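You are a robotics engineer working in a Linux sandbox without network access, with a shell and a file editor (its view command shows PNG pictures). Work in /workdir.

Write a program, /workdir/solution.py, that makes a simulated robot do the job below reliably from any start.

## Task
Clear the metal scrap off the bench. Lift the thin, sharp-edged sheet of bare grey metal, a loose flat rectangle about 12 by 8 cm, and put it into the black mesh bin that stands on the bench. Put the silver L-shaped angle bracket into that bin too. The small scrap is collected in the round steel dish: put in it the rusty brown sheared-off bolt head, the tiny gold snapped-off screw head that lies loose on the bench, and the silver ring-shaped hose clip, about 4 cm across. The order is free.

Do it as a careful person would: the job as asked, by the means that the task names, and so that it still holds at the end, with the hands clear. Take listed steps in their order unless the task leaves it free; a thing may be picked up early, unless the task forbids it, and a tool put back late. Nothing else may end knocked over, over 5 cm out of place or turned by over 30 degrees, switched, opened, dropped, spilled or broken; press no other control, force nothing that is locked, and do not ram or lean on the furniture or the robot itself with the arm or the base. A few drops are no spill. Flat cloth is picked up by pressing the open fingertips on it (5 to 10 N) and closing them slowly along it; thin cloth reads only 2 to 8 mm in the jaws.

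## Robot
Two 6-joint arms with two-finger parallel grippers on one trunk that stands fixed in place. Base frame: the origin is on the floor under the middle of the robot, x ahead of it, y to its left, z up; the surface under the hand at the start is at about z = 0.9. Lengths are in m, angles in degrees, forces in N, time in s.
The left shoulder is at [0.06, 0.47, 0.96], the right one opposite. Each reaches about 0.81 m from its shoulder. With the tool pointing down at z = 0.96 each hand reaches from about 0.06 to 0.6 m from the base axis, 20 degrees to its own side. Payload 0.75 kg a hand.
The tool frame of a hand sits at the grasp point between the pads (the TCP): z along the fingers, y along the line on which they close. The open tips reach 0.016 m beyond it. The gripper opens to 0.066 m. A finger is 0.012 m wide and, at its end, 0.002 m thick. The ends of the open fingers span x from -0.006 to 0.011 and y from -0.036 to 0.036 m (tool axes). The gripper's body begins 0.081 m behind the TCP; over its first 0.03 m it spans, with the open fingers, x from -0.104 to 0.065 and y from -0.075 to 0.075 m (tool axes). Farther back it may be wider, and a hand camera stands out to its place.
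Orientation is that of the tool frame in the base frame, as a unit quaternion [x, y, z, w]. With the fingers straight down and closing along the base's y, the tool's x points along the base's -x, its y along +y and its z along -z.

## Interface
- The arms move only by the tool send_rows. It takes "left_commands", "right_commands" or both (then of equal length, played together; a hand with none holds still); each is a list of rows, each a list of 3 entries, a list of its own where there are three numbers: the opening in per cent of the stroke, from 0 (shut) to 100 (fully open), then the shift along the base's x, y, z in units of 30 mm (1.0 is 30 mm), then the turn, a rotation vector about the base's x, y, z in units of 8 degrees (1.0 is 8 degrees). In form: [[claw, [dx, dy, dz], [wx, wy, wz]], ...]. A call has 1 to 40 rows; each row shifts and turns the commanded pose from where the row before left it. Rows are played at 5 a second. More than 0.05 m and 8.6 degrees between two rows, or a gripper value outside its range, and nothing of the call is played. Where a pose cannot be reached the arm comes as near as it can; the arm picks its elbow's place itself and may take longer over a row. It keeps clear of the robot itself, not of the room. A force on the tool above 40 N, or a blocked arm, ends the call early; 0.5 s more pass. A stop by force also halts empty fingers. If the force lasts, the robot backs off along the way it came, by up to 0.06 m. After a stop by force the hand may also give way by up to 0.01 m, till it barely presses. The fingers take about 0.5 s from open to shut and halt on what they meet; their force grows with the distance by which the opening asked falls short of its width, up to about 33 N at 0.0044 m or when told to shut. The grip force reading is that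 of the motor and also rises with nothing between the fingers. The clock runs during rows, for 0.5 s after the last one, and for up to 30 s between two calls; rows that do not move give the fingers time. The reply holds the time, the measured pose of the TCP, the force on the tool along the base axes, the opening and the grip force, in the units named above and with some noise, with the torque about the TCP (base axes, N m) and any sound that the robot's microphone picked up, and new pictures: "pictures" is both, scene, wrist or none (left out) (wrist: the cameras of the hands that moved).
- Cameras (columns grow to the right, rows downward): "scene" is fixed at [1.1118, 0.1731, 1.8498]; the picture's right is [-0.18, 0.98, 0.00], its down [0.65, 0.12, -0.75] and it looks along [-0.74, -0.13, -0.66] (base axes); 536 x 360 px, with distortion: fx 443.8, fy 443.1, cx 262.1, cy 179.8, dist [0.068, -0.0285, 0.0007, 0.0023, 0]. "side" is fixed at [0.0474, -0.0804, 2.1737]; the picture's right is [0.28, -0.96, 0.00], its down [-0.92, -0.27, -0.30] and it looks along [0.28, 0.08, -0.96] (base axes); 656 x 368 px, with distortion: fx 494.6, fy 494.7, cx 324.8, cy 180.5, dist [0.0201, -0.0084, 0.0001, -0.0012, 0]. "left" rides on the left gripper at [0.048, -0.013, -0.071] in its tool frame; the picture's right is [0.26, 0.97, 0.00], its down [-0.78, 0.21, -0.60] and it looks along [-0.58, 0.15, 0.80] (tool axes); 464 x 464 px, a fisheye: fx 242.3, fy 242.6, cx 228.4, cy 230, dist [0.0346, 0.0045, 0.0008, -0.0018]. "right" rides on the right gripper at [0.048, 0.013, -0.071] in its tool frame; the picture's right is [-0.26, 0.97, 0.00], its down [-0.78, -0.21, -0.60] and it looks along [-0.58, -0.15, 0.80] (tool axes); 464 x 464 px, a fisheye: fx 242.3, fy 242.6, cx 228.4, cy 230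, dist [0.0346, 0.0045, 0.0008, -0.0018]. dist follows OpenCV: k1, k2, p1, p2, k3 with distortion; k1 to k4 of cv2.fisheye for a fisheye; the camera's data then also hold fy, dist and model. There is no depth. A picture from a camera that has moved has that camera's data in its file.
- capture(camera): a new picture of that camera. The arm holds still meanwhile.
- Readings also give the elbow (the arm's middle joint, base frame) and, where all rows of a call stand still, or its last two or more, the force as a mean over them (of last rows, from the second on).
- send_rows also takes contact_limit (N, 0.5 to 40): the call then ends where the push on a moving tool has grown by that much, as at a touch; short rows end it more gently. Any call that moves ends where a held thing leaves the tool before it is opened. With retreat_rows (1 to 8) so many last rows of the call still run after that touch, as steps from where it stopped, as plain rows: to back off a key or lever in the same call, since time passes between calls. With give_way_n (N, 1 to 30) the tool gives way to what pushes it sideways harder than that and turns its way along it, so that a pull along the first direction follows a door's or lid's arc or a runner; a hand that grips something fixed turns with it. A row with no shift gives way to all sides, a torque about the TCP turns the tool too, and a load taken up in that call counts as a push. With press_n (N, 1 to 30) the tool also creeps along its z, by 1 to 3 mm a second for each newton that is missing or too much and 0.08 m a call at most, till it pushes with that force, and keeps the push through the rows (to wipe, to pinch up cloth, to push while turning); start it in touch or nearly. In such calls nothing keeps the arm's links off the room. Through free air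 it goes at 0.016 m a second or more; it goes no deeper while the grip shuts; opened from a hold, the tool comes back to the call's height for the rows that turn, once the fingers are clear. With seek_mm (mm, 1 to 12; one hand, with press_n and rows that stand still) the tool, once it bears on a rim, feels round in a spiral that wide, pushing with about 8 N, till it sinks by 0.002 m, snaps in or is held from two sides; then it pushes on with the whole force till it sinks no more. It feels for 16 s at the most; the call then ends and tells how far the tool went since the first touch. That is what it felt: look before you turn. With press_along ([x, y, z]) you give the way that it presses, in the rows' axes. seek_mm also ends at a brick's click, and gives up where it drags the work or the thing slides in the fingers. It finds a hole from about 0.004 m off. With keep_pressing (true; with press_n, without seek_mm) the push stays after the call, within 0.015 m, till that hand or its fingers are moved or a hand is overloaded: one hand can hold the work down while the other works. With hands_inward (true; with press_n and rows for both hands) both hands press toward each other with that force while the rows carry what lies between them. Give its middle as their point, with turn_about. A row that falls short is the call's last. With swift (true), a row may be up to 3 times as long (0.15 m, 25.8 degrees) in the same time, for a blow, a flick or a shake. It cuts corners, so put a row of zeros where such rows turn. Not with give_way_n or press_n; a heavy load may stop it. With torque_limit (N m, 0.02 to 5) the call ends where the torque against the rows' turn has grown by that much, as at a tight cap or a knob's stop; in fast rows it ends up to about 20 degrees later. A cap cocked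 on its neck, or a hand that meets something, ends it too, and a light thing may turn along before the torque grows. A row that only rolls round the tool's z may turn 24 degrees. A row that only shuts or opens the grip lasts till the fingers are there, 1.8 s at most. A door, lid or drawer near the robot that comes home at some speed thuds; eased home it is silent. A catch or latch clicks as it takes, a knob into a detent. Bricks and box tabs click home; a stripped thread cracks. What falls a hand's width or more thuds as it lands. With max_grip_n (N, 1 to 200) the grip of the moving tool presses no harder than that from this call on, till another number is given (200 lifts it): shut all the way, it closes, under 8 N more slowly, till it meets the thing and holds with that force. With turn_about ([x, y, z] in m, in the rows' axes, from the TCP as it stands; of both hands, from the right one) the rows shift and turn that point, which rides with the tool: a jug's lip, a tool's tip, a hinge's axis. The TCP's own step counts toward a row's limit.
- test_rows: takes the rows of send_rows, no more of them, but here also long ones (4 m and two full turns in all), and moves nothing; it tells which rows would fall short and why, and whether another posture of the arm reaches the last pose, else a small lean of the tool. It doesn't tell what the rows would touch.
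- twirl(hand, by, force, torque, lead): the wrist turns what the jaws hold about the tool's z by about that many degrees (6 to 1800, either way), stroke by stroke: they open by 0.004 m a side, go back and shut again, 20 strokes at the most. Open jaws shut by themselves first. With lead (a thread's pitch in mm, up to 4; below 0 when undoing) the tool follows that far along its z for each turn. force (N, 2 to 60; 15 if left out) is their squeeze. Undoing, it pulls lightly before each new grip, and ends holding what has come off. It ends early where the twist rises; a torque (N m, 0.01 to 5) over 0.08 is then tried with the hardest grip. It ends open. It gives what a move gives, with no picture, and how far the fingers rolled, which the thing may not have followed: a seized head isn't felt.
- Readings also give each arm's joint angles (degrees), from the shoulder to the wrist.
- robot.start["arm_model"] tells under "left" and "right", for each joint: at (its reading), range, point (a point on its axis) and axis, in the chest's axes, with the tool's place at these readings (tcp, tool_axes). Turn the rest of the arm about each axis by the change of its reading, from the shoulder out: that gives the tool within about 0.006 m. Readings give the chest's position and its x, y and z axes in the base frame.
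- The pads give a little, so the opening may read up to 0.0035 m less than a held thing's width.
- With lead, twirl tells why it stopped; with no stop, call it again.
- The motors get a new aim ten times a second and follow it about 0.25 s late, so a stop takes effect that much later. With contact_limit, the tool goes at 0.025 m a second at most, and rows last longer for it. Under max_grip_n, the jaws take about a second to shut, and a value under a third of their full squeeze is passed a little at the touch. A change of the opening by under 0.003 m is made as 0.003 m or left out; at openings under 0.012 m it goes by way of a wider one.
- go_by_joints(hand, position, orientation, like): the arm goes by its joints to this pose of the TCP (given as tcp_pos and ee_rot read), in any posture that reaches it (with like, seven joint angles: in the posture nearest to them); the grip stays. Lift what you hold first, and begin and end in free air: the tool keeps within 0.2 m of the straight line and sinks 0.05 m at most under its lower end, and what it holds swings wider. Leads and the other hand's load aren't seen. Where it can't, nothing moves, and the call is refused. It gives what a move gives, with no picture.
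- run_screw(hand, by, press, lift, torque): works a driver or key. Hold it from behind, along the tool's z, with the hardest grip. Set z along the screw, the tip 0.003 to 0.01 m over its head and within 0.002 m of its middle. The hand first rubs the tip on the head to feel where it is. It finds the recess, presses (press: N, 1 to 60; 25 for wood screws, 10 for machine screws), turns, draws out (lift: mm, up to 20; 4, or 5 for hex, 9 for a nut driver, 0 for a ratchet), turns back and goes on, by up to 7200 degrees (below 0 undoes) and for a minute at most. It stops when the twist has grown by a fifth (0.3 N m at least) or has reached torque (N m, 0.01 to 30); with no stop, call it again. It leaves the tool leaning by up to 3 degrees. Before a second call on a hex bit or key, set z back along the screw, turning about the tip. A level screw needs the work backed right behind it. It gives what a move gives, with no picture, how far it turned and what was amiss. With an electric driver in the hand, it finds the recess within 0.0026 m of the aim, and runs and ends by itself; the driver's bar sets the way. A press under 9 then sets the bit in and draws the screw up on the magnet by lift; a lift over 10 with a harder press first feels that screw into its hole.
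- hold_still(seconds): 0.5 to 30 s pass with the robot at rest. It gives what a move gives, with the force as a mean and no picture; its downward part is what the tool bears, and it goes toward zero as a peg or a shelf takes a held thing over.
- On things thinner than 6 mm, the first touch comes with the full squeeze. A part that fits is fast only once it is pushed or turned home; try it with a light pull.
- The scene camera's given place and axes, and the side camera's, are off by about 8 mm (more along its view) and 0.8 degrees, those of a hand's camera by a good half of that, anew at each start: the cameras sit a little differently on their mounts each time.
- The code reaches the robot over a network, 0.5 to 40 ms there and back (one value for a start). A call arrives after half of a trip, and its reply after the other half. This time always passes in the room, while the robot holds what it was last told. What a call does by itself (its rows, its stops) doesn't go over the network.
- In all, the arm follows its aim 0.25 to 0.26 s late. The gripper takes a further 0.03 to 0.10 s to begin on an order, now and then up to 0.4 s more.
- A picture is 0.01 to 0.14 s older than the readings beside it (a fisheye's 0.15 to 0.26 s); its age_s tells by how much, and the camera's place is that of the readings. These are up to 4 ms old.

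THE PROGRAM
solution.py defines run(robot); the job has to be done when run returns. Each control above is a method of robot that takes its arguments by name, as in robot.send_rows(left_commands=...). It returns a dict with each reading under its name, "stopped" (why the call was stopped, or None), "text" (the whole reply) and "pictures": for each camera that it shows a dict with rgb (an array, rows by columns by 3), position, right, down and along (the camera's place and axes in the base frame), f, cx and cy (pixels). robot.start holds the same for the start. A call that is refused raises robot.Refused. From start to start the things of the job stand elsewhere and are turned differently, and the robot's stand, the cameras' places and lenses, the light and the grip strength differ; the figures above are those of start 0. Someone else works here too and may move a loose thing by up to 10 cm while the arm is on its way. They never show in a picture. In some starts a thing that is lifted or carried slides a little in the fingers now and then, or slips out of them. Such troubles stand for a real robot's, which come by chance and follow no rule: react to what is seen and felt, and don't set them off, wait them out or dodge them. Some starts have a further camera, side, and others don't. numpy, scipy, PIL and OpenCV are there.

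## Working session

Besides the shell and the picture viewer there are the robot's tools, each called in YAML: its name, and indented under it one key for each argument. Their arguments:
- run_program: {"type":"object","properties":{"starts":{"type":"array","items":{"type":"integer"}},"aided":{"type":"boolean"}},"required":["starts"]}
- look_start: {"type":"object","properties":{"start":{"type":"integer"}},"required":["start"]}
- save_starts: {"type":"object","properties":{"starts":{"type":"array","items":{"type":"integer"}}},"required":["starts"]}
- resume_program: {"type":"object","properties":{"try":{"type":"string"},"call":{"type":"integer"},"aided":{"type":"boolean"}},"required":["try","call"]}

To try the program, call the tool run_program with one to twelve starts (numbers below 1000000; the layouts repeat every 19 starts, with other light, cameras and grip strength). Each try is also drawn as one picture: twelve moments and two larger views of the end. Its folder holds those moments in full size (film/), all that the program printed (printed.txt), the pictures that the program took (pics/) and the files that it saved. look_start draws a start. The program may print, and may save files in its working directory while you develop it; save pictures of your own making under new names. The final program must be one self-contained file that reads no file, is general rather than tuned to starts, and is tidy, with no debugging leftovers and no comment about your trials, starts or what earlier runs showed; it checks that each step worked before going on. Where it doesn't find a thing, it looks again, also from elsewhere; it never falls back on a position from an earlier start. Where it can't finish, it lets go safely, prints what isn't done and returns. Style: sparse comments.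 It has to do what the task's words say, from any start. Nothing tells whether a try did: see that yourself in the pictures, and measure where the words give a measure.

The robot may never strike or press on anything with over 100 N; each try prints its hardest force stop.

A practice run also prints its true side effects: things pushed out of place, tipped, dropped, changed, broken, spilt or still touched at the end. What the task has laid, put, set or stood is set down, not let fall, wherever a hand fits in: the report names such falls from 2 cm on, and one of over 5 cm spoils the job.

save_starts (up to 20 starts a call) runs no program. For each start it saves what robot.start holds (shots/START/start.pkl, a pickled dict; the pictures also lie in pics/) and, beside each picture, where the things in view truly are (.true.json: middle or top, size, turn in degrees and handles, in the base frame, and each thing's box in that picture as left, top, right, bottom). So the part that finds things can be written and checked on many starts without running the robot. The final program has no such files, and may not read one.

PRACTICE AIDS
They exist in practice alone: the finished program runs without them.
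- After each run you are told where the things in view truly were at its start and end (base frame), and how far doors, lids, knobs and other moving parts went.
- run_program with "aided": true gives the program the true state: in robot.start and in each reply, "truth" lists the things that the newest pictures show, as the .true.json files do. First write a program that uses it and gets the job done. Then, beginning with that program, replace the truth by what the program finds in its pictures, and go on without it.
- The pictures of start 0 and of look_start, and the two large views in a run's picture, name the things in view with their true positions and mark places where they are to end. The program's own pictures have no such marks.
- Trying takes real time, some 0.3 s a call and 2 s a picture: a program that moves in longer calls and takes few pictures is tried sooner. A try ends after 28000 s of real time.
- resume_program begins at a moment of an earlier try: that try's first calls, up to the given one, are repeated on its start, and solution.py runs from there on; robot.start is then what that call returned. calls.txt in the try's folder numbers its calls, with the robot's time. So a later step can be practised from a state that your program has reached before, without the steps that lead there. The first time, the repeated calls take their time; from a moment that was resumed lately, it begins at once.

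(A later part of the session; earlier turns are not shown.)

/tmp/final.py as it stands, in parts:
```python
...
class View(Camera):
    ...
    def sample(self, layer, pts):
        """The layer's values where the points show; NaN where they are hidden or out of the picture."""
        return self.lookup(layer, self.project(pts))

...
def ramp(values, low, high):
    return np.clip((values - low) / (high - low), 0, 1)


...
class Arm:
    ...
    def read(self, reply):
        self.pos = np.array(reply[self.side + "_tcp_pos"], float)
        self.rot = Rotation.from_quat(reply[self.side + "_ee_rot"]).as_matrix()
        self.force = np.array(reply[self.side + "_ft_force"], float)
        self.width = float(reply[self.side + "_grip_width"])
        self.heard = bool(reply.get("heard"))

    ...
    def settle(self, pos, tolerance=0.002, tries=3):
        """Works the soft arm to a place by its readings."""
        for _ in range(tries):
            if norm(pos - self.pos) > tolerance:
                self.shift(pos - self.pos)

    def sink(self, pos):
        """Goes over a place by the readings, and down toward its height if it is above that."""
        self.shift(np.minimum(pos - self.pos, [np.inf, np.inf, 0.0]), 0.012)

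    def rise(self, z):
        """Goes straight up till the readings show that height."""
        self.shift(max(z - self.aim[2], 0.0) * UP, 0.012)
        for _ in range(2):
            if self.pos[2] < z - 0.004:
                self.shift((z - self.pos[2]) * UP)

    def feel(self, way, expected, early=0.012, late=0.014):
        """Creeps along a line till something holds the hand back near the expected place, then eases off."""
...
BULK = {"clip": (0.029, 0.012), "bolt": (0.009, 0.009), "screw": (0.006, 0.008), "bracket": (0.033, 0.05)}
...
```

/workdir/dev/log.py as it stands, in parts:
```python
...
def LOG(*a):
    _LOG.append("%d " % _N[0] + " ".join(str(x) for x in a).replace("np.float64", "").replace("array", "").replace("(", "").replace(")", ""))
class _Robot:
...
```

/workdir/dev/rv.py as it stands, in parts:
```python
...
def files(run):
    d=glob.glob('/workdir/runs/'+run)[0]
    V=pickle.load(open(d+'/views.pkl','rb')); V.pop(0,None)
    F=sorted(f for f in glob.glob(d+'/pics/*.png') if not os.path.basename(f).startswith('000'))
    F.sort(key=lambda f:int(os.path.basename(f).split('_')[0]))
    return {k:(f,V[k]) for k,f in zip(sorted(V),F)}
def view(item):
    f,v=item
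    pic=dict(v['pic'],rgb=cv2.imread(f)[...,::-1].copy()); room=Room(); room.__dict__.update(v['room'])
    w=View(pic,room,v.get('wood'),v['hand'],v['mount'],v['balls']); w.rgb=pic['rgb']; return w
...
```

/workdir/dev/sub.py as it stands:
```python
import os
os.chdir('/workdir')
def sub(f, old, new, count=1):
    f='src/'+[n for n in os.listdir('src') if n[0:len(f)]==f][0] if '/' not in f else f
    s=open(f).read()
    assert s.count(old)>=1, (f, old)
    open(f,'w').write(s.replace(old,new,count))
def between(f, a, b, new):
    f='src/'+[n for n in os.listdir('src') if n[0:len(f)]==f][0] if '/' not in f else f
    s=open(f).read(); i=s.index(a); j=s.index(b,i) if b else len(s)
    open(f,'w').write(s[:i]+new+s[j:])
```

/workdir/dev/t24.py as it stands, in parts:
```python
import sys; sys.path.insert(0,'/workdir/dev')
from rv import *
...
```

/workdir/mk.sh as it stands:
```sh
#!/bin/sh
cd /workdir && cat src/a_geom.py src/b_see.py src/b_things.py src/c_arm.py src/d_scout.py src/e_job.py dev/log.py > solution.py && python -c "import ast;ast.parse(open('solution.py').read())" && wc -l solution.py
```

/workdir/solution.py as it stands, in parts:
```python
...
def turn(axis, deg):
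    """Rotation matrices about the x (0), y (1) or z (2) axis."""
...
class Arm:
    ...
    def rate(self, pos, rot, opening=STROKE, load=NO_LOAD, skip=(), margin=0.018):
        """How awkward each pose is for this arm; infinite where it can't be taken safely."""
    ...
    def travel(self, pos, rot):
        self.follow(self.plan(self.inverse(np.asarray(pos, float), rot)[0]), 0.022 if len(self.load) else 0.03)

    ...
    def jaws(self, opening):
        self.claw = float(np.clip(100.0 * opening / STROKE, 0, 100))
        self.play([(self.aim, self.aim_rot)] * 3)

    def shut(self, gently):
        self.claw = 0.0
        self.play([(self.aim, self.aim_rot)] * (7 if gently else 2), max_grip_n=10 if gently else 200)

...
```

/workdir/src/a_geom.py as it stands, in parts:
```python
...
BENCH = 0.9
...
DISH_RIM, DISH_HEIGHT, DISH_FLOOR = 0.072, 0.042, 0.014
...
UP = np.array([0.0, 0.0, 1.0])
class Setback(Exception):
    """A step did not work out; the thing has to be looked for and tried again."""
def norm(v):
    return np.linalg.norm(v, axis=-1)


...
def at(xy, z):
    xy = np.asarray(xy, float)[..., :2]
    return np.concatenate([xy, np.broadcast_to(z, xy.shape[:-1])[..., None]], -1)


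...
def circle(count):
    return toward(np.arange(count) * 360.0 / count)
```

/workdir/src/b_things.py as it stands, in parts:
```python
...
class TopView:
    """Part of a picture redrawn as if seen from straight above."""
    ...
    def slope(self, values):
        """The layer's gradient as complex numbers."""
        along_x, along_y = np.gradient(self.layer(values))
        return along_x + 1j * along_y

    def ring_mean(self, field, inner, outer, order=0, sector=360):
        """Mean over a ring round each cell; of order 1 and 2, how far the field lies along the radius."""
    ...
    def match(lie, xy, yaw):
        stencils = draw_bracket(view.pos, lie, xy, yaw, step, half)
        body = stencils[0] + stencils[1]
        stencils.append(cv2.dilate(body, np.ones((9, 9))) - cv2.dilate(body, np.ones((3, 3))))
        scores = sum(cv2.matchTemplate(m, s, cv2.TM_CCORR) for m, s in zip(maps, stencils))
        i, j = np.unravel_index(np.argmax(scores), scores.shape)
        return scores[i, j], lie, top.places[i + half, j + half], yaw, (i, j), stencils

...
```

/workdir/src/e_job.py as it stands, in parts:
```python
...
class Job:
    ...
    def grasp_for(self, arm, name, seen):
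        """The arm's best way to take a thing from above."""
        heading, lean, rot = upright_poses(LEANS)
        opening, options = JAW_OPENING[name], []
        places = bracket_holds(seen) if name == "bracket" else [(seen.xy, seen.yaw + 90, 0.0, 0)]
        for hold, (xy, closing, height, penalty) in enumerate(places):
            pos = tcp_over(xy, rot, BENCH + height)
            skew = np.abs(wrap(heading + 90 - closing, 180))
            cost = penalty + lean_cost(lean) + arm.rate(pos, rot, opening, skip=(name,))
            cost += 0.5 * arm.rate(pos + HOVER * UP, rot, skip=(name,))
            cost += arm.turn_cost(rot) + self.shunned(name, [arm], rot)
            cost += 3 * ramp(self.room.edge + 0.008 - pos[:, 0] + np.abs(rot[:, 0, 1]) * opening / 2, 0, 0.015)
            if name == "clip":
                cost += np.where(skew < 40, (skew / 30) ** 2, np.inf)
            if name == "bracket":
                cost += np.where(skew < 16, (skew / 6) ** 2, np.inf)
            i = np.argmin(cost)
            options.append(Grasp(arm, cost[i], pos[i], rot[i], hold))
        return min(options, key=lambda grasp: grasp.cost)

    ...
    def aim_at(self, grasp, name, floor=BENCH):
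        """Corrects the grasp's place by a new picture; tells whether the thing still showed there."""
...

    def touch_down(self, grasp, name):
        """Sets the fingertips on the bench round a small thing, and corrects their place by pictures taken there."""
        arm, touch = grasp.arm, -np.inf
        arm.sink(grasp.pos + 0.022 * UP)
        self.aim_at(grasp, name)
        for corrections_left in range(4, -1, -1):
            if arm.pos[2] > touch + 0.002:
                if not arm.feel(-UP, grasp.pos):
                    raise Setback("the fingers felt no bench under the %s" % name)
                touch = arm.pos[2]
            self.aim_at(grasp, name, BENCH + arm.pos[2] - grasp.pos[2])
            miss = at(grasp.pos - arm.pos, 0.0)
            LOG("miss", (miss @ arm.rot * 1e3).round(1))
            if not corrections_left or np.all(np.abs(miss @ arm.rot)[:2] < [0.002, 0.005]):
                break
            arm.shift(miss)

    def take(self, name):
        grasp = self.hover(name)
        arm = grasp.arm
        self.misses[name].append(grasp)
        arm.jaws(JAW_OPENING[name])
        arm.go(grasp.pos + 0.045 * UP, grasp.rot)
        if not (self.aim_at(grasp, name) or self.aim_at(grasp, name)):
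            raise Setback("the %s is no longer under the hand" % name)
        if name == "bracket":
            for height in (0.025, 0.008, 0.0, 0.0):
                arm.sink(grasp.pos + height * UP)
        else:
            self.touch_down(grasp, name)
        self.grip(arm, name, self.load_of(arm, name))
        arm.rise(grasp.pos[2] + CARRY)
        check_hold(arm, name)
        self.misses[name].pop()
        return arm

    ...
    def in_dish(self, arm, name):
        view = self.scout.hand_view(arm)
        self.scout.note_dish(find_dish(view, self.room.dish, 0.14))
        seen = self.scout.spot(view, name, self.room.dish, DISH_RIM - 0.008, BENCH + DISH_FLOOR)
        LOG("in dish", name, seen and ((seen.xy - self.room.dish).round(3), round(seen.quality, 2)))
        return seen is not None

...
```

```bash
cd /workdir && python - <<'EOF'
import sys; sys.path.insert(0,'/workdir/dev')
from sub import *
between('e','    def touch_down(self','    def take(self','''    def touch_down(self, grasp, name):
        """Sets the fingertips on the bench round a small thing, anew if a picture shows them off its middle."""
        arm = grasp.arm
        arm.sink(grasp.pos + 0.022 * UP)
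        self.aim_at(grasp, name)
        for tries_left in (2, 1, 0):
            if not arm.feel(-UP, grasp.pos):
                raise Setback("the fingers felt no bench under the %s" % name)
            self.aim_at(grasp, name, BENCH + arm.pos[2] - grasp.pos[2])
            miss = at(grasp.pos - arm.pos, 0.0) @ arm.rot
            LOG("miss", (miss * 1e3).round(1))
            if not tries_left or np.all(np.abs(miss[:2]) < [0.004, 0.006]):
                break
            arm.rise(arm.pos[2] + 0.012)
            arm.settle(at(grasp.pos, arm.pos[2]))

''')
sub('e','''cost += 3 * ramp(self.room.edge + 0.008 - pos[:, 0]''','''cost += 6 * ramp(self.room.edge + 0.015 - pos[:, 0]''')
sub('e','''self.room.dish, DISH_RIM - 0.008, BENCH + DISH_FLOOR)''','''self.room.dish, DISH_RIM - 0.006 - BULK[name][0], BENCH + DISH_FLOOR)''')
EOF
cat > dev/t25.py <<'EOF'
import sys; sys.path.insert(0,'/workdir/dev')
from rv import *
import re
np.seterr(invalid='ignore')
def resp(v,z,soft,r0,r1):
    top=TopView(v,v.room.dish,0.065,BENCH+DISH_FLOOR+z)
    slopes = top.slope(v.light), 0.4 * top.slope(v.tint)
    edges = sum(s * s for s in slopes) / (sum(np.abs(s) ** 2 for s in slopes) + soft ** 2)
    o=top.ring_mean(edges,r0,r1,2)
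    d=top.places-v.room.dish
    true=norm(d-[0.018,0])<0.018; inside=norm(d)<0.037
    return o[true].max(),o[inside].max(),o[inside&(norm(d-[0.018,0])>0.028)].max()
P,N=[],[]
for d in sorted(glob.glob('/workdir/runs/020_*')+glob.glob('/workdir/runs/019_*')):
    run=os.path.basename(d); F=files(run); L=open(d+'/log.txt').read().split('\n')
    ks=[int(l.split()[0]) for l in L if 'in dish clip' in l]
    if not ks or run.endswith('203'): continue
    P.append(view(F[ks[0]]))
    g=[int(l.split()[0]) for l in L if 'grip clip' in l][0]
    for k in F:
        if k<g and F[k][1]['hand'] is not None and F[k][1]['room']['dish'] is not None and norm(F[k][1]['hand'][0][:2]-F[k][1]['room']['dish'])<0.2:
            v=view(F[k])
            if np.isfinite(v.sample(v.light,at(v.room.dish+0.04*circle(12),BENCH+0.02))).mean()>0.9: N.append(v); break
print(len(P),len(N))
for z,soft,r0,r1 in ((0.009,0.025,0.0185,0.0225),(0.009,0.012,0.0185,0.0225),(0.009,0.012,0.0175,0.0215),(0.011,0.012,0.018,0.0215),(0.009,0.007,0.0175,0.0215)):
    p=np.array([resp(v,z,soft,r0,r1) for v in P]); n=np.array([resp(v,z,soft,r0,r1) for v in N])
    print(z,soft,r0,r1,'true',np.sort(p[:,0])[:8].round(2),'else',np.sort(p[:,2])[-3:].round(2),'empty',np.sort(n[:,1])[-4:].round(2))
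EOF
python dev/t25.py
```

```text
23 9
0.009 0.025 0.0185 0.0225 true [0.24 0.36 0.37 0.4  0.4  0.41 0.41 0.42] else [0.36 0.37 0.41] empty [0.27 0.27 0.29 0.31]
0.009 0.012 0.0185 0.0225 true [0.29 0.37 0.39 0.41 0.42 0.43 0.43 0.43] else [0.42 0.45 0.47] empty [0.31 0.36 0.37 0.43]
0.009 0.012 0.0175 0.0215 true [0.29 0.36 0.41 0.44 0.44 0.45 0.46 0.48] else [0.44 0.44 0.45] empty [0.31 0.35 0.37 0.45]
0.011 0.012 0.018 0.0215 true [0.29 0.39 0.41 0.42 0.43 0.45 0.45 0.47] else [0.45 0.46 0.47] empty [0.36 0.36 0.37 0.45]
0.009 0.007 0.0175 0.0215 true [0.33 0.36 0.41 0.44 0.45 0.45 0.46 0.49] else [0.46 0.47 0.48] empty [0.37 0.4  0.43 0.53]
```

```bash
cd /workdir && for f in runs/0*/log.txt; do python - "$f" <<'EOF'
import sys,re
f=sys.argv[1]; L=open(f).read().split('\n'); g=[]
for l in L:
    if re.match(r'\d+ grip ',l): g.append(l.split()[2])
    if 'PRINT' in l and ('left the tool' in l or 'slipped' in l): print(f.split('/')[1],g,l.split()[0])
EOF
done; ls runs | wc -l; grep -h "PRINT Setback" runs/01[6-9]*/log.txt runs/020*/log.txt | cut -d' ' -f3- | cut -c1-70 | sort | uniq -c | sort -rn
```

```text
017_start123 [] 43
017_start127 ['clip', 'bolt', 'screw'] 189
018_start138 ['clip'] 57
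018_start149 ['clip'] 33
019_start151 ['clip'] 35
020_start315 ['clip'] 42
77
     10 Setback: the screw is not where it was seen.
      9 Setback: the jaws missed the sheet.
      8 Setback: the jaws missed the screw.
      8 Setback: the clip is no longer under the hand.
      8 Setback: the bracket or its container was not found.
      8 Setback: no hand can slide the sheet.
      7 Setback: the sheet or its container was not found.
      7 Setback: the lower finger did not find the bench's edge.
      4 Setback: the left arm did not get there stopped in row 6 left hand: th
      4 Setback: the jaws missed the clip.
      4 Setback: no hand gets at the bolt.
      3 Setback: the sheet is not where it was seen.
      3 Setback: the bracket is not where it was seen.
      3 Setback: the bolt or its container was not found.
      2 Setback: the screw is no longer under the hand.
      2 Setback: the clip is not where it was seen.
      2 Setback: the bracket is no longer under the hand.
      2 Setback: the bolt is not where it was seen.
      1 Setback: the screw or its container was not found.
      1 Setback: the left arm did not get there stopped in row 7 left hand: th
      1 Setback: the left arm did not get there stopped in row 3 left hand: th
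      1 Setback: the left arm did not get there stopped in row 1 left hand: th
      1 Setback: the left arm did not get there out of reach.
      1 Setback: the jaws missed the bolt.
      1 Setback: the bolt is no longer under the hand.
      1 Setback: no free path for the right arm.
```

```bash
cd /workdir && cat > dev/inject.py <<'EOF'


_check = check_hold
_todo = {"bracket", "sheet"}
def check_hold(arm, name):
    if name in _todo and len(arm.load):
        _todo.discard(name)
        if name == "bracket":
            rng = np.random.default_rng(int(abs(arm.pos[1]) * 1e5))
            axis, deg = int(rng.integers(2)), float(rng.choice([-50, 50, 65, -65]))
            best = None
            for axis in (axis, 1 - axis):
                for d in (deg, -deg, deg / 2, -deg / 2):
                    rot = arm.aim_rot @ turn(axis, d)
                    if best is None and np.isfinite(arm.rate(arm.pos[None], rot[None], skip=("bracket",))[0]):
                        best = rot; LOG("INJECT", axis, d)
            if best is not None:
                arm.travel(arm.pos, best)
        arm.jaws(0.05)
        arm.shut(gently=False)
    _check(arm, name)
FINDERS = {k: FINDERS[k] for k in ("bracket", "sheet")}
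EOF
./mk.sh && cat dev/inject.py >> solution.py
```

```text
1674 solution.py
```

run_program:
  starts: [304,305,307,308,310,313]
  aided: true

```text
start 304: the program ran to its end; ended at 360 s after 257 calls; force stops 0; side effects: none; picture: runs/021_start304/film.png
truly, at the start (base frame, m): box cover plate middle [0.38, -0.42, 0.901], turned -90.0 degrees; waste paper basket middle [0.517, -0.136, 1.045], turned 179.0 degrees; angle bracket middle [0.465, -0.41, 0.925], turned -13.0 degrees; sheared bolt head middle [0.343, 0.09, 0.905], turned -147.0 degrees; steel parts dish middle [0.484, 0.115, 0.921], turned 11.0 degrees; snapped screw head middle [0.26, -0.064, 0.904], turned 51.0 degrees; hose clip middle [0.283, 0.036, 0.906], turned 137.0 degrees
truly, at the end (base frame, m): box cover plate middle [0.518, -0.119, 0.905], turned -20.0 degrees; waste paper basket middle [0.516, -0.136, 1.045], turned 179.0 degrees; angle bracket middle [0.452, -0.111, 0.921], turned 51.0 degrees; sheared bolt head middle [0.343, 0.09, 0.905], turned -147.0 degrees; steel parts dish middle [0.484, 0.115, 0.921], turned 11.0 degrees; snapped screw head middle [0.26, -0.064, 0.904], turned 51.0 degrees; hose clip middle [0.283, 0.036, 0.906], turned 137.0 degrees
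truly, parts that move: clear bit cover turns from 0 (shut) to 200 (open) degrees: 200 at the start, 200 to 200 on the way, 200 at the end; gauge spindle turns from 0 (shut) to 122 (open) degrees: 0 at the start, 0 to 0 on the way, 0 at the end; red peak hand turns from 0 (shut) to 124 (open) degrees: 0 at the start, 0 to 0 on the way, 0 at the end
Setback: the bracket slipped out of the fingers.
Setback: the sheet slipped out of the fingers.
All the scrap is cleared.

start 305: the program ran to its end; ended at 370 s after 253 calls; force stops 0; side effects: none; picture: runs/021_start305/film.png
truly, at the start (base frame, m): box cover plate middle [0.38, -0.32, 0.901], turned -90.0 degrees; waste paper basket middle [0.553, -0.115, 1.045], turned 180.0 degrees; angle bracket middle [0.466, -0.317, 0.925], turned -75.0 degrees; sheared bolt head middle [0.296, 0.21, 0.905], turned 175.0 degrees; steel parts dish middle [0.458, 0.262, 0.921], turned -76.0 degrees; snapped screw head middle [0.317, 0.11, 0.904], turned 31.0 degrees; hose clip middle [0.27, 0.011, 0.906], turned 1.0 degrees
truly, at the end (base frame, m): box cover plate middle [0.533, -0.111, 0.907], turned -50.0 degrees; waste paper basket middle [0.553, -0.115, 1.045], turned 179.0 degrees; angle bracket middle [0.507, -0.067, 0.929], turned -36.0 degrees; sheared bolt head middle [0.296, 0.21, 0.905], turned 175.0 degrees; steel parts dish middle [0.458, 0.262, 0.921], turned -76.0 degrees; hose clip middle [0.27, 0.011, 0.906], turned 1.0 degrees
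truly, parts that move: clear bit cover turns from 0 (shut) to 200 (open) degrees: 200 at the start, 200 to 200 on the way, 200 at the end; gauge spindle turns from 0 (shut) to 122 (open) degrees: 0 at the start, 0 to 0 on the way, 0 at the end; red peak hand turns from 0 (shut) to 124 (open) degrees: 0 at the start, 0 to 0 on the way, 0 at the end; purple case lid turns from 0 (shut) to 191 (open) degrees: 190.6 at the start, 190.6 to 190.6 on the way, 190.6 at the end
Setback: the bracket slipped out of the fingers.
Setback: the sheet slipped out of the fingers.
All the scrap is cleared.

start 307: the program ran to its end; ended at 579 s after 379 calls; force stops 0; side effects: none; picture: runs/021_start307/film.png
truly, at the start (base frame, m): box cover plate middle [0.38, -0.12, 0.901], turned -90.0 degrees; waste paper basket middle [0.508, 0.127, 1.045], turned -174.0 degrees; angle bracket middle [0.461, -0.289, 0.925], turned 157.0 degrees; sheared bolt head middle [0.363, 0.452, 0.905], turned -68.0 degrees; steel parts dish middle [0.502, 0.377, 0.921], turned -70.0 degrees; snapped screw head middle [0.29, 0.095, 0.904], turned -149.0 degrees; hose clip middle [0.272, 0.211, 0.906], turned -147.0 degrees; ten millimetre washer middle [0.57, -0.615, 0.901], turned -65.0 degrees; ten millimetre nut middle [0.6, -0.565, 0.904], turned -90.0 degrees
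truly, at the end (base frame, m): box cover plate middle [0.532, 0.155, 0.905], turned 46.0 degrees; waste paper basket middle [0.509, 0.131, 1.045], turned -174.0 degrees; angle bracket middle [0.46, 0.088, 0.906], turned 36.0 degrees; sheared bolt head middle [0.363, 0.452, 0.905], turned -68.0 degrees; steel parts dish middle [0.502, 0.377, 0.921], turned -70.0 degrees; hose clip middle [0.272, 0.211, 0.906], turned -147.0 degrees; ten millimetre washer middle [0.57, -0.615, 0.901], turned -65.0 degrees; ten millimetre nut middle [0.6, -0.565, 0.904], turned -90.0 degrees
truly, parts that move: clear bit cover turns from 0 (shut) to 200 (open) degrees: 200 at the start, 200 to 200 on the way, 200 at the end; gauge spindle turns from 0 (shut) to 122 (open) degrees: 0 at the start, 0 to 0 on the way, 0 at the end; red peak hand turns from 0 (shut) to 124 (open) degrees: 0 at the start, 0 to 0 on the way, 0 at the end; purple case lid turns from 0 (shut) to 191 (open) degrees: 190.6 at the start, 190.6 to 190.6 on the way, 190.6 at the end
Setback: the bracket slipped out of the fingers.
Setback: the bracket is not where it was seen.
Setback: the sheet slipped out of the fingers.
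All the scrap is cleared.

start 308: the program ran to its end; ended at 995 s after 598 calls; force stops 0; side effects: none; picture: runs/021_start308/film.png
truly, at the start (base frame, m): box cover plate middle [0.43, -0.37, 0.901], turned -90.0 degrees; waste paper basket middle [0.556, -0.174, 1.045], turned 3.0 degrees; angle bracket middle [0.513, -0.444, 0.925], turned 41.0 degrees; sheared bolt head middle [0.449, 0.072, 0.905], turned -77.0 degrees; steel parts dish middle [0.549, 0.228, 0.921], turned 11.0 degrees; snapped screw head middle [0.333, 0.007, 0.904], turned -24.0 degrees; hose clip middle [0.367, 0.071, 0.906], turned 179.0 degrees
truly, at the end (base frame, m): box cover plate middle [0.529, -0.146, 0.905], turned -144.0 degrees; waste paper basket middle [0.556, -0.173, 1.045], turned 3.0 degrees; angle bracket middle [0.469, -0.377, 0.902], turned -8.0 degrees; sheared bolt head middle [0.449, 0.072, 0.905], turned -77.0 degrees; steel parts dish middle [0.549, 0.228, 0.921], turned 11.0 degrees; hose clip middle [0.367, 0.071, 0.906], turned 179.0 degrees
truly, parts that move: clear bit cover turns from 0 (shut) to 200 (open) degrees: 200 at the start, 200 to 200 on the way, 200 at the end; gauge spindle turns from 0 (shut) to 122 (open) degrees: 0 at the start, 0 to 0 on the way, 0 at the end; red peak hand turns from 0 (shut) to 124 (open) degrees: 0 at the start, 0 to 0 on the way, 0 at the end; purple case lid turns from 0 (shut) to 191 (open) degrees: 190.6 at the start, 190.6 to 190.6 on the way, 190.6 at the end
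Setback: the bracket slipped out of the fingers.
Setback: the jaws missed the bracket.
Setback: the bracket is not where it was seen.
Setback: the bracket is not where it was seen.
Setback: the sheet slipped out of the fingers.
Setback: the bracket is not where it was seen.
Setback: the jaws missed the bracket.
Setback: the bracket is not where it was seen.
Setback: the bracket is no longer under the hand.
Not done: bracket

start 310: the program ran to its end; ended at 511 s after 384 calls; force stops 8, the hardest at 43 N; side effects: none; picture: runs/021_start310/film.png
truly, at the start (base frame, m): box cover plate middle [0.38, -0.32, 0.901], turned -90.0 degrees; waste paper basket middle [0.53, -0.1, 1.045], turned -90.0 degrees; angle bracket middle [0.451, -0.339, 0.925], turned -162.0 degrees; sheared bolt head middle [0.382, 0.31, 0.905], turned 115.0 degrees; steel parts dish middle [0.499, 0.243, 0.921], turned -166.0 degrees; snapped screw head middle [0.261, -0.039, 0.904], turned 114.0 degrees; hose clip middle [0.37, 0.224, 0.906], turned -1.0 degrees
truly, at the end (base frame, m): box cover plate middle [0.257, -0.189, 0.901], turned -91.0 degrees; waste paper basket middle [0.53, -0.101, 1.045], turned -90.0 degrees; angle bracket middle [0.475, -0.138, 0.906], turned -42.0 degrees; sheared bolt head middle [0.382, 0.31, 0.905], turned 115.0 degrees; steel parts dish middle [0.499, 0.243, 0.921], turned -166.0 degrees; snapped screw head middle [0.261, -0.039, 0.904], turned 114.0 degrees; hose clip middle [0.37, 0.224, 0.906], turned -1.0 degrees
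truly, parts that move: gauge spindle turns from 0 (shut) to 122 (open) degrees: 0 at the start, 0 to 0 on the way, 0 at the end; red peak hand turns from 0 (shut) to 124 (open) degrees: 0 at the start, 0 to 0 on the way, 0 at the end; clear bit cover turns from 0 (shut) to 200 (open) degrees: 200 at the start, 200 to 200 on the way, 200 at the end
Setback: the bracket slipped out of the fingers.
Setback: the right arm did not get there (stopped in row 2 (right hand): the force on the tool passed its limit at 42 N (the readings are from after the stop); the commanded pose is now the measured one).
Setback: the right arm did not get there (stopped in row 2 (right hand): the force on the tool passed its limit at 40 N (the readings are from after the stop); the commanded pose is now the measured one).
Setback: the right arm did not get there (stopped in row 2 (right hand): the force on the tool passed its limit at 42 N (the readings are from after the stop); the commanded pose is now the measured one).
Setback: the right arm did not get there (stopped in row 2 (right hand): the force on the tool passed its limit at 43 N (the readings are from after the stop); the commanded pose is now the measured one).
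Setback: the right arm did not get there (stopped in row 2 (right hand): the force on the tool passed its limit at 40 N (the readings are from after the stop); the commanded pose is now the measured one).
Setback: the right arm did not get there (stopped in row 2 (right hand): the force on the tool passed its limit at 40 N (the readings are from after the stop); the commanded pose is now the measured one).
Setback: the right arm did not get there (stopped in row 2 (right hand): the force on the tool passed its limit at 40 N (the readings are from after the stop); the commanded pose is now the measured one).
Setback: the right arm did not get there (stopped in row 2 (right hand): the force on the tool passed its limit at 40 N (the readings are from after the stop); the commanded pose is now the measured one).
Not done: sheet

start 313: the program ran to its end; ended at 380 s after 258 calls; force stops 0; side effects: none; picture: runs/021_start313/film.png
truly, at the start (base frame, m): box cover plate middle [0.38, -0.42, 0.901], turned -90.0 degrees; waste paper basket middle [0.532, -0.16, 1.045], turned 82.0 degrees; angle bracket middle [0.406, -0.555, 0.925], turned 7.0 degrees; sheared bolt head middle [0.289, 0.234, 0.905], turned 71.0 degrees; steel parts dish middle [0.475, 0.134, 0.921], turned 87.0 degrees; snapped screw head middle [0.29, -0.191, 0.904], turned -30.0 degrees; hose clip middle [0.342, 0.077, 0.906], turned 50.0 degrees
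truly, at the end (base frame, m): box cover plate middle [0.54, -0.142, 0.905], turned -94.0 degrees; waste paper basket middle [0.533, -0.158, 1.045], turned 83.0 degrees; angle bracket middle [0.467, -0.178, 0.921], turned 179.0 degrees; sheared bolt head middle [0.289, 0.234, 0.905], turned 71.0 degrees; steel parts dish middle [0.475, 0.134, 0.921], turned 87.0 degrees; snapped screw head middle [0.279, -0.13, 0.904], turned -74.0 degrees; hose clip middle [0.342, 0.077, 0.906], turned 50.0 degrees
truly, parts that move: clear bit cover turns from 0 (shut) to 200 (open) degrees: 200 at the start, 200 to 200 on the way, 200 at the end; purple case lid turns from 0 (shut) to 191 (open) degrees: 190.6 at the start, 190.6 to 190.6 on the way, 190.6 at the end
Setback: the bracket slipped out of the fingers.
Setback: the bracket is not where it was seen.
Setback: the sheet slipped out of the fingers.
All the scrap is cleared.
```

```bash
cd /workdir && grep -v "check bin\|^[0-9]* $" runs/021_start310/log.txt | awk '/pinch at/{n++} n>=1 && n<=2' | cut -c1-200 | tail -75
```

```text
169 sheet right [ 0.2814 -0.1847] 0.2708 0.65 0.2605
175 feel 61.9 [  3.4 188.6   3. ] [ 0.  -0.9 -0.4]
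176 feel 49.6 [  3.1 200.9   3.1] [0.  0.5 1.3]
177 feel 37.3 [  2.8 213.2   3.1] [ 0.  -0.2  1.9]
178 feel 28.5 [  2.7 222.    3.4] [0.  0.3 2.1]
179 feel 24.1 [  2.5 226.4   3.5] [ 0.  -0.1  2.3]
180 feel 21.9 [  3.3 228.6   5.2] [0.  0.5 2.4]
181 feel 21.6 [  6.  228.9  11.5] [0.  0.3 2.3]
182 feel 21.3 [  8.7 229.2  16.8] [0.  0.1 2.4]
183 feel 20.9 [ 11.3 229.6  24.9] [0.  0.1 2.1]
184 feel 20.7 [ 14.1 229.8  31.2] [ 0.  -0.   1.8]
185 feel 20.4 [ 16.8 230.1  36.3] [ 0.  -0.   1.6]
186 TEXT time_s: 265.3
left_tcp_pos: [0.3011, 0.47, 1.158]
left_ee_rot: [0.0, 1.0, -0.002, -0.003]
left_ft_force: [0.4, 0.6, -0.7]
left_wrist_torque: [0.02, -0.01, -0.01]
left_grip_width: 0.0659
left_grasp_force: 0.1
left_joint angles: [-0.2, -19.2, 0.0, 90.7, 0.2, 108.8, -0.2]
left_elbow: [0.0181, 0.4701, 1.2629]
right_tcp_pos: [0.2296, -0.1847, 0.9143]
right_ee_rot: [0.574, -0.539, 0.443, -0.428]
right_ft_force: [-2.8, -1.8, 1.6]
right_wrist_torque: [-0.03, 0.31, 0.09]
right_grip_width: 0.0461
right_grasp_force: 0.1
right_joint angles: [94.9, 17.3, 0.0, 135.5, -79.9, 79.6, 59.5]
right_elbow: [0.048, -0.3251, 1.2289]
right joints allow a turn about the tool's z of: [110.0, -60.0]
chest position: [-0.0002, 0.0, 0.96]
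chest axes: [[1.0, 0.0001, 0.0001], [-0.0001, 1.0, 0.0], [-0.0001, 0.0, 1.0]]
stops so far: 1, the hardest at 42 N
stopped in row 2 right hand: the force on the tool passed its limit at 42 N the readings are from after the stop; the commanded pose is now the measured one [ 0.24992287 -0.18437     0.92498   ] [ 0.2
186 PRINT Setback: the right arm did not get there stopped in row 2 right hand: the force on the tool passed its limit at 42 N the readings are from after the stop; the commanded pose is now the measu
190 pinch at right -0.18
193 steady sheet [ 0.2801, -0.1885], 0.81, 88, None
195 steady sheet [ 0.2801, -0.1885], 0.81, 88, None
195 sheet right [ 0.2801 -0.1885] 0.2696 0.65 0.2605
201 feel 61.4 [ -0.2 189.1   2.4] [ 0.  -1.3  0.1]
202 feel 49.0 [ -0.6 201.5   2.7] [ 0.  -0.2  1.3]
203 feel 36.9 [ -0.7 213.6   2.6] [0.  0.  2.3]
204 feel 28.4 [ -0.7 222.1   4.2] [0.  0.5 2.6]
205 feel 24.4 [ -0.5 226.1   3.3] [0.  0.7 2.7]
206 feel 21.6 [ -0.3 228.9   3.5] [0.  0.8 2.1]
207 feel 20.9 [  2.  229.6   7.7] [0.  0.1 2.6]
208 feel 20.2 [  4.3 230.3  14.4] [0.  0.4 2.5]
209 feel 16.8 [  3.9 233.7  11.3] [ 0.  -0.3  3. ]
210 feel 15.8 [  5.9 234.7  12.5] [ 0.  -0.6  3.1]
211 feel 14.3 [  7.4 236.2  17.2] [ 0.  -0.7  3. ]
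212 feel 13.0 [  9.1 237.5  20.6] [ 0.  -0.7  3. ]
213 feel 11.9 [ 11.  238.6  23.7] [ 0.  -0.8  2.9]
214 TEXT time_s: 298.8
left_tcp_pos: [0.3011, 0.47, 1.158]
left_ee_rot: [0.0, 1.0, -0.002, -0.003]
left_ft_force: [0.0, 0.9, -0.8]
left_wrist_torque: [-0.03, -0.02, -0.03]
left_grip_width: 0.0659
left_grasp_force: 0.0
left_joint angles: [-0.2, -19.2, 0.0, 90.7, 0.2, 108.8, -0.2]
left_elbow: [0.0181, 0.4701, 1.2629]
right_tcp_pos: [0.241, -0.1878, 0.9054]
right_ee_rot: [0.562, -0.55, 0.44, -0.434]
right_ft_force: [5.1, -0.6, -2.0]
right_wrist_torque: [0.01, -0.33, 0.12]
right_grip_width: 0.0497
right_grasp_force: 1.7
right_joint angles: [92.7, 19.0, 0.0, 135.8, -81.9, 78.7, 63.2]
right_elbow: [0.0529, -0.3158, 1.224]
right joints allow a turn about the tool's z of: [110.0, -50.0]
chest position: [0.0001, 0.0, 0.96]
chest axes: [[1.0, 0.0, -0.0002], [0.0, 1.0, 0.0], [0.0002, 0.0, 1.0]]
stops so far: 2, the hardest at 42 N
stopped in row 2 right hand: the force on the tool passed its limit at 40 N the readings are from after the stop; the commanded pose is now the measured one [ 0.25257287 -0.19036     0.92282   ] [ 0.2
214 PRINT Setback: the right arm did not get there stopped in row 2 right hand: the force on the tool passed its limit at 40 N the readings are from after the stop; the commanded pose is now the measu
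```

```bash
cd /workdir && grep "^[0-9]" runs/021_start310/log.txt | grep -v "check bin\|^[0-9]* $\|feel\|drag" | awk '$1>=60 && $1<=260' | cut -c1-110; python - <<'EOF'
import sys; sys.path.insert(0,'/workdir/dev')
from rv import *
F=files('021_start310'); print(sorted(F))
EOF
python dev/rv.py 3 1 0 021_start310:169-200; grep -h " sheet \(left\|right\)" runs/020_*/log.txt | tail -40
```

```text
60 grip bracket 0.0338 [-5.7 -1.   1.8]
66 bin [ 0.456 -0.157  1.297] [ 0.48  -0.138  1.232] 50.0 [ 0.535 -0.095]
69 release [-0.002 -0.001 -0.001] [0.042 0.361 0.269]
70 SOUND heard thud
73 pinch at right -0.18
76 steady sheet [ 0.3903, -0.3462], 0.98, 88, None
78 steady sheet [ 0.3904, -0.3465], 1.0, 88, None
78 sheet right [ 0.3904 -0.3465] 0.2626 0.94 0.2556
81 steady sheet [ 0.3871, -0.332 ], 1.0, 88, None
83 steady sheet [ 0.3871, -0.3316], 1.0, 88, None
103 eased [-0.6  1.1] [-2.7 -0.8 17.1]
109 steady sheet [ 0.3307, -0.1457], 0.91, 89, None
111 steady sheet [ 0.3307, -0.1457], 0.91, 89, None
111 sheet right [ 0.3307 -0.1457] 0.2698 1.0 0.2573
114 steady sheet [ 0.3167, -0.1514], 1.0, 89, None
116 steady sheet [ 0.3167, -0.1514], 1.0, 89, None
131 eased [-0.7 -4.2] [-4.9 -7.6  8.2]
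137 steady sheet [ 0.3193, -0.1821], 0.8, 88, None
139 steady sheet [ 0.3193, -0.1821], 0.8, 88, None
139 sheet right [ 0.3193 -0.1821] 0.2698 1.0 0.2592
142 steady sheet [ 0.3064, -0.1912], 1.0, 88, None
144 steady sheet [ 0.3064, -0.1924], 1.0, 87, None
161 eased [-1.6 -0.5] [-4.8 -9.2  9.2]
167 steady sheet [ 0.2811, -0.1851], 0.8, 88, None
169 steady sheet [ 0.2814, -0.1847], 0.79, 88, None
169 sheet right [ 0.2814 -0.1847] 0.2708 0.65 0.2605
186 TEXT time_s: 265.3
186 PRINT Setback: the right arm did not get there stopped in row 2 right hand: the force on the tool passed i
190 pinch at right -0.18
193 steady sheet [ 0.2801, -0.1885], 0.81, 88, None
195 steady sheet [ 0.2801, -0.1885], 0.81, 88, None
195 sheet right [ 0.2801 -0.1885] 0.2696 0.65 0.2605
214 TEXT time_s: 298.8
214 PRINT Setback: the right arm did not get there stopped in row 2 right hand: the force on the tool passed i
218 pinch at right -0.18
221 steady sheet [ 0.2817, -0.1839], 0.81, 88, None
223 steady sheet [ 0.2794, -0.1872], 0.83, 88, None
225 steady sheet [ 0.2794, -0.1869], 0.86, 88, None
225 sheet right [ 0.2794 -0.1869] 0.271 0.64 0.2605
242 TEXT time_s: 332.2
242 PRINT Setback: the right arm did not get there stopped in row 2 right hand: the force on the tool passed i
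247 pinch at right -0.18
250 steady sheet [ 0.2811, -0.1842], 0.79, 88, None
252 steady sheet [ 0.2811, -0.1842], 0.79, 88, None
252 sheet right [ 0.2811 -0.1842] 0.2705 0.65 0.2605
[3, 7, 10, 13, 15, 16, 19, 21, 22, 26, 41, 44, 47, 49, 50, 54, 63, 67, 76, 78, 81, 83, 109, 111, 114, 116, 137, 139, 142, 144, 167, 169, 175, 193, 195, 201, 221, 223, 225, 231, 250, 252, 258, 276, 278, 284, 304, 306, 312, 331, 333, 339, 358, 360, 366]
205 sheet right [ 0.376 -0.425] 0.2459 1.0 0.2476
240 sheet right [ 0.3034 -0.1794] 0.25 1.0 0.2477
270 sheet right [ 0.2647 -0.1777] 0.2506 0.65 0.2483
249 sheet right [ 0.3811 -0.3065] 0.249 1.0 0.2482
281 sheet right [ 0.2988 -0.1839] 0.2431 1.0 0.2482
311 sheet right [ 0.2592 -0.1829] 0.2447 0.65 0.2481
201 sheet right [ 0.3786 -0.3236] 0.2489 1.0 0.2477
233 sheet right [ 0.3045 -0.181 ] 0.2488 1.0 0.2482
264 sheet right [ 0.2681 -0.1793] 0.2507 0.65 0.2487
306 sheet right [ 0.3638 -0.1222] 0.242 1.0 0.249
338 sheet right [ 0.2995 -0.0841] 0.2431 1.0 0.249
369 sheet right [ 0.2551 -0.0828] 0.242 0.64 0.2484
200 sheet right [ 0.417  -0.3612] 0.2916 1.0 0.2975
234 sheet right [ 0.339  -0.1865] 0.2871 1.0 0.2975
265 sheet right [ 0.3071 -0.1879] 0.2879 0.66 0.2954
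244 sheet right [ 0.4331 -0.3824] 0.3015 1.0 0.3019
278 sheet right [ 0.3568 -0.1728] 0.3051 1.0 0.3013
308 sheet right [ 0.3169 -0.1738] 0.3042 0.67 0.3016
238 sheet right [ 0.3904 -0.3465] 0.2619 0.94 0.2546
270 sheet right [ 0.3304 -0.1476] 0.2695 1.0 0.2552
298 sheet right [ 0.3208 -0.181 ] 0.2695 1.0 0.2562
328 sheet right [ 0.2774 -0.1867] 0.2708 0.64 0.2571
199 sheet right [ 0.3857 -0.1276] 0.255 1.0 0.2421
231 sheet right [ 0.3084 -0.0771] 0.2572 1.0 0.2442
263 sheet right [ 0.2699 -0.0801] 0.2552 0.67 0.2465
232 sheet right [ 0.371  -0.3157] 0.2424 1.0 0.2514
264 sheet right [ 0.2935 -0.178 ] 0.2388 1.0 0.2512
295 sheet right [ 0.2571 -0.1743] 0.2413 0.65 0.2504
418 sheet right [ 0.3791 -0.4099] 0.2484 1.0 0.2456
452 sheet right [ 0.2991 -0.1857] 0.2393 1.0 0.2458
483 sheet right [ 0.262  -0.1847] 0.241 0.63 0.2456
205 sheet right [ 0.3774 -0.1174] 0.2472 1.0 0.2469
244 sheet right [ 0.2948 -0.0809] 0.2468 1.0 0.2469
275 sheet right [ 0.2581 -0.0839] 0.2457 0.64 0.2473
312 sheet right [ 0.3911 -0.1073] 0.255 0.99 0.2475
344 sheet right [ 0.3034 -0.0795] 0.2536 1.0 0.2475
375 sheet right [ 0.2694 -0.0886] 0.2582 0.65 0.2483
```

View /workdir/pics/a.png

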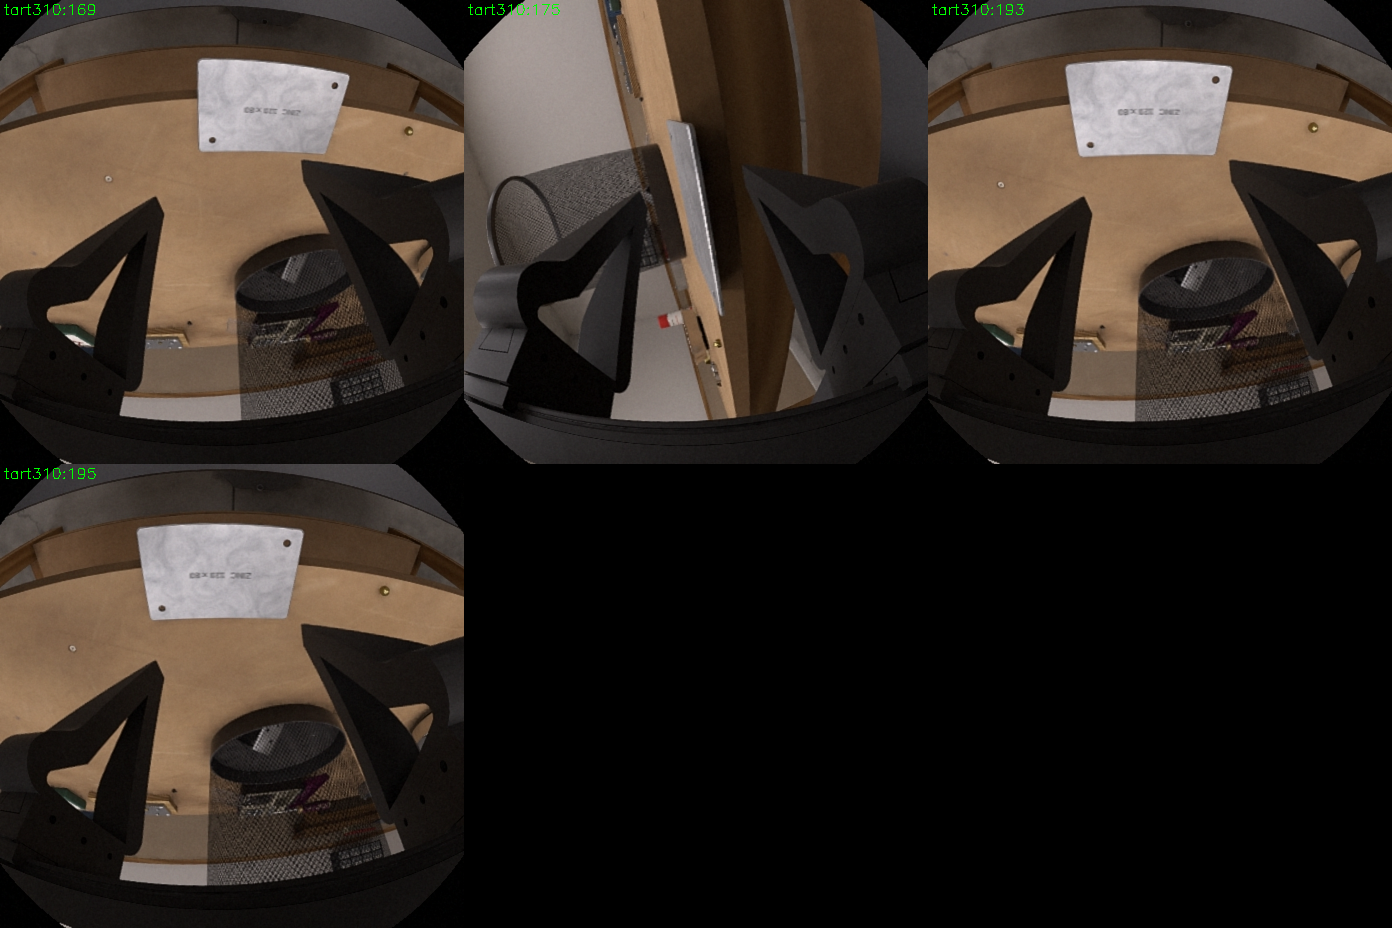

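```bash
cd /workdir && cat > dev/t26.py <<'EOF'
import re,glob,numpy as np
T=[]
for f in sorted(glob.glob('/workdir/runs/01[6-9]_*/log.txt')+glob.glob('/workdir/runs/02*/log.txt')):
    cur=[]
    for l in open(f).read().split('\n')+['']:
        m=re.match(r'(\d+) feel (\S+) \[([^\]]*)\]',l)
        if m: cur.append([int(m[1]),float(m[2])]+[float(x) for x in m[3].split()])
        elif cur: T.append((f.split('/')[-2],np.array(cur),l)); cur=[]
for kind,sel in (('down',lambda t:t[0,3]<0),('ahead',lambda t:t[0,3]>0)):
    S=[(r,t,l) for r,t,l in T if sel(t)]
    print(kind,len(S),'end ahead',np.percentile([t[-1,1] for _,t,_ in S],[0,2,10,50,90,98,100]).round(1),'end force',np.percentile([t[-1,4] for _,t,_ in S],[0,10,50,90,100]).round(1))
    W=[]
    for r,t,l in S:
        for i in range(2,len(t)):
            gone=t[i,3]-t[i-2,3]; push=t[i,4]-t[i-2,4]
            if t[i,1]-t[-1,1]>4 and gone<3.5: W.append((round(push,1),round(gone,1),t[i,4],t[i,1],t[-1,1],r,int(t[i,0])))
    print(len(W)); [print('  ',*w) for w in sorted(W)[-10:]]
    print(' max free force',sorted((t[i,4],r) for r,t,l in S for i in range(len(t)) if t[i,1]-t[-1,1]>4)[-6:])
print(sorted(round(t[-1,1]) for r,t,l in T if t[0,3]>0 and not r.startswith('021_start310')))
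EOF
python dev/t26.py | sed 's/np.float64//g'
```

```text
down 442 end ahead [-14.   -4.4  -2.    0.2   1.8   3.4  13.3] end force [ 4.2 11.4 18.2 22.9 36.5]
158
   4.1 3.0 6.3 13.6 1.4 020_start313 372
   4.5 1.1 5.4 21.6 2.3 017_start131 88
   4.7 2.4 6.7 17.1 -1.1 019_start202 170
   4.9 3.3 3.8 13.6 -2.2 018_start149 54
   6.6 3.1 11.4 18.9 0.2 020_start312 70
   6.7 -1.2 4.4 25.0 0.2 020_start308 96
   7.7 -0.3 5.2 25.0 -2.3 018_start148 128
   7.7 0.1 1.9 19.6 0.2 019_start194 104
   9.0 2.4 5.8 22.8 0.2 020_start308 97
   10.1 2.5 4.2 22.7 -1.8 018_start149 75
 max free force [((11.7), '020_start312'), ((12.0), '017_start114'), ((12.2), '017_start114'), ((12.4), '017_start114'), ((12.4), '020_start312'), ((13.7), '017_start114')]
ahead 78 end ahead [-16.3 -14.9 -12.6  -0.8  15.3  20.3  20.5] end force [-0.5  1.9 12.8 22.5 36.5]
32
   -0.3 -56.7 1.6 45.8 -13.6 017_start131 1117
   -0.1 -57.7 0.9 45.8 -12.0 017_start131 1249
   0.2 -57.5 0.9 46.5 -12.9 017_start131 485
   0.3 -58.3 2.8 44.8 -11.8 017_start131 595
   0.8 -57.1 1.7 45.9 -12.9 017_start131 506
   1.0 -57.9 1.7 45.0 -12.2 017_start131 771
   1.3 -59.1 1.9 45.7 -12.0 017_start131 1228
   1.9 -58.9 1.9 46.8 -12.4 017_start131 659
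   6.2 2.9 10.0 15.7 10.7 021_start310 292
   10.9 1.4 14.4 20.2 11.9 021_start310 208
 max free force [((8.2), '021_start310'), ((8.4), '021_start310'), ((9.3), '021_start310'), ((10.0), '021_start310'), ((11.3), '021_start310'), ((14.4), '021_start310')]
[-16, -15, -15, -14, -14, -14, -13, -13, -12, -12, -12, -12, -12, -11, -11, -11, -11, -11, -11, -11, -11, -11, -10, -9, -9, -9, -8, -3, -3, -3, -2, -2, -2, -2, -2, -2, -1, -1, -1, -1, 0, 0, 0, 1, 1, 1, 2, 2, 3, 3, 4, 5, 5, 6, 6, 6, 7, 7, 7, 7, 8, 8, 9, 9, 11, 14, 14, 18, 18, 20]
```

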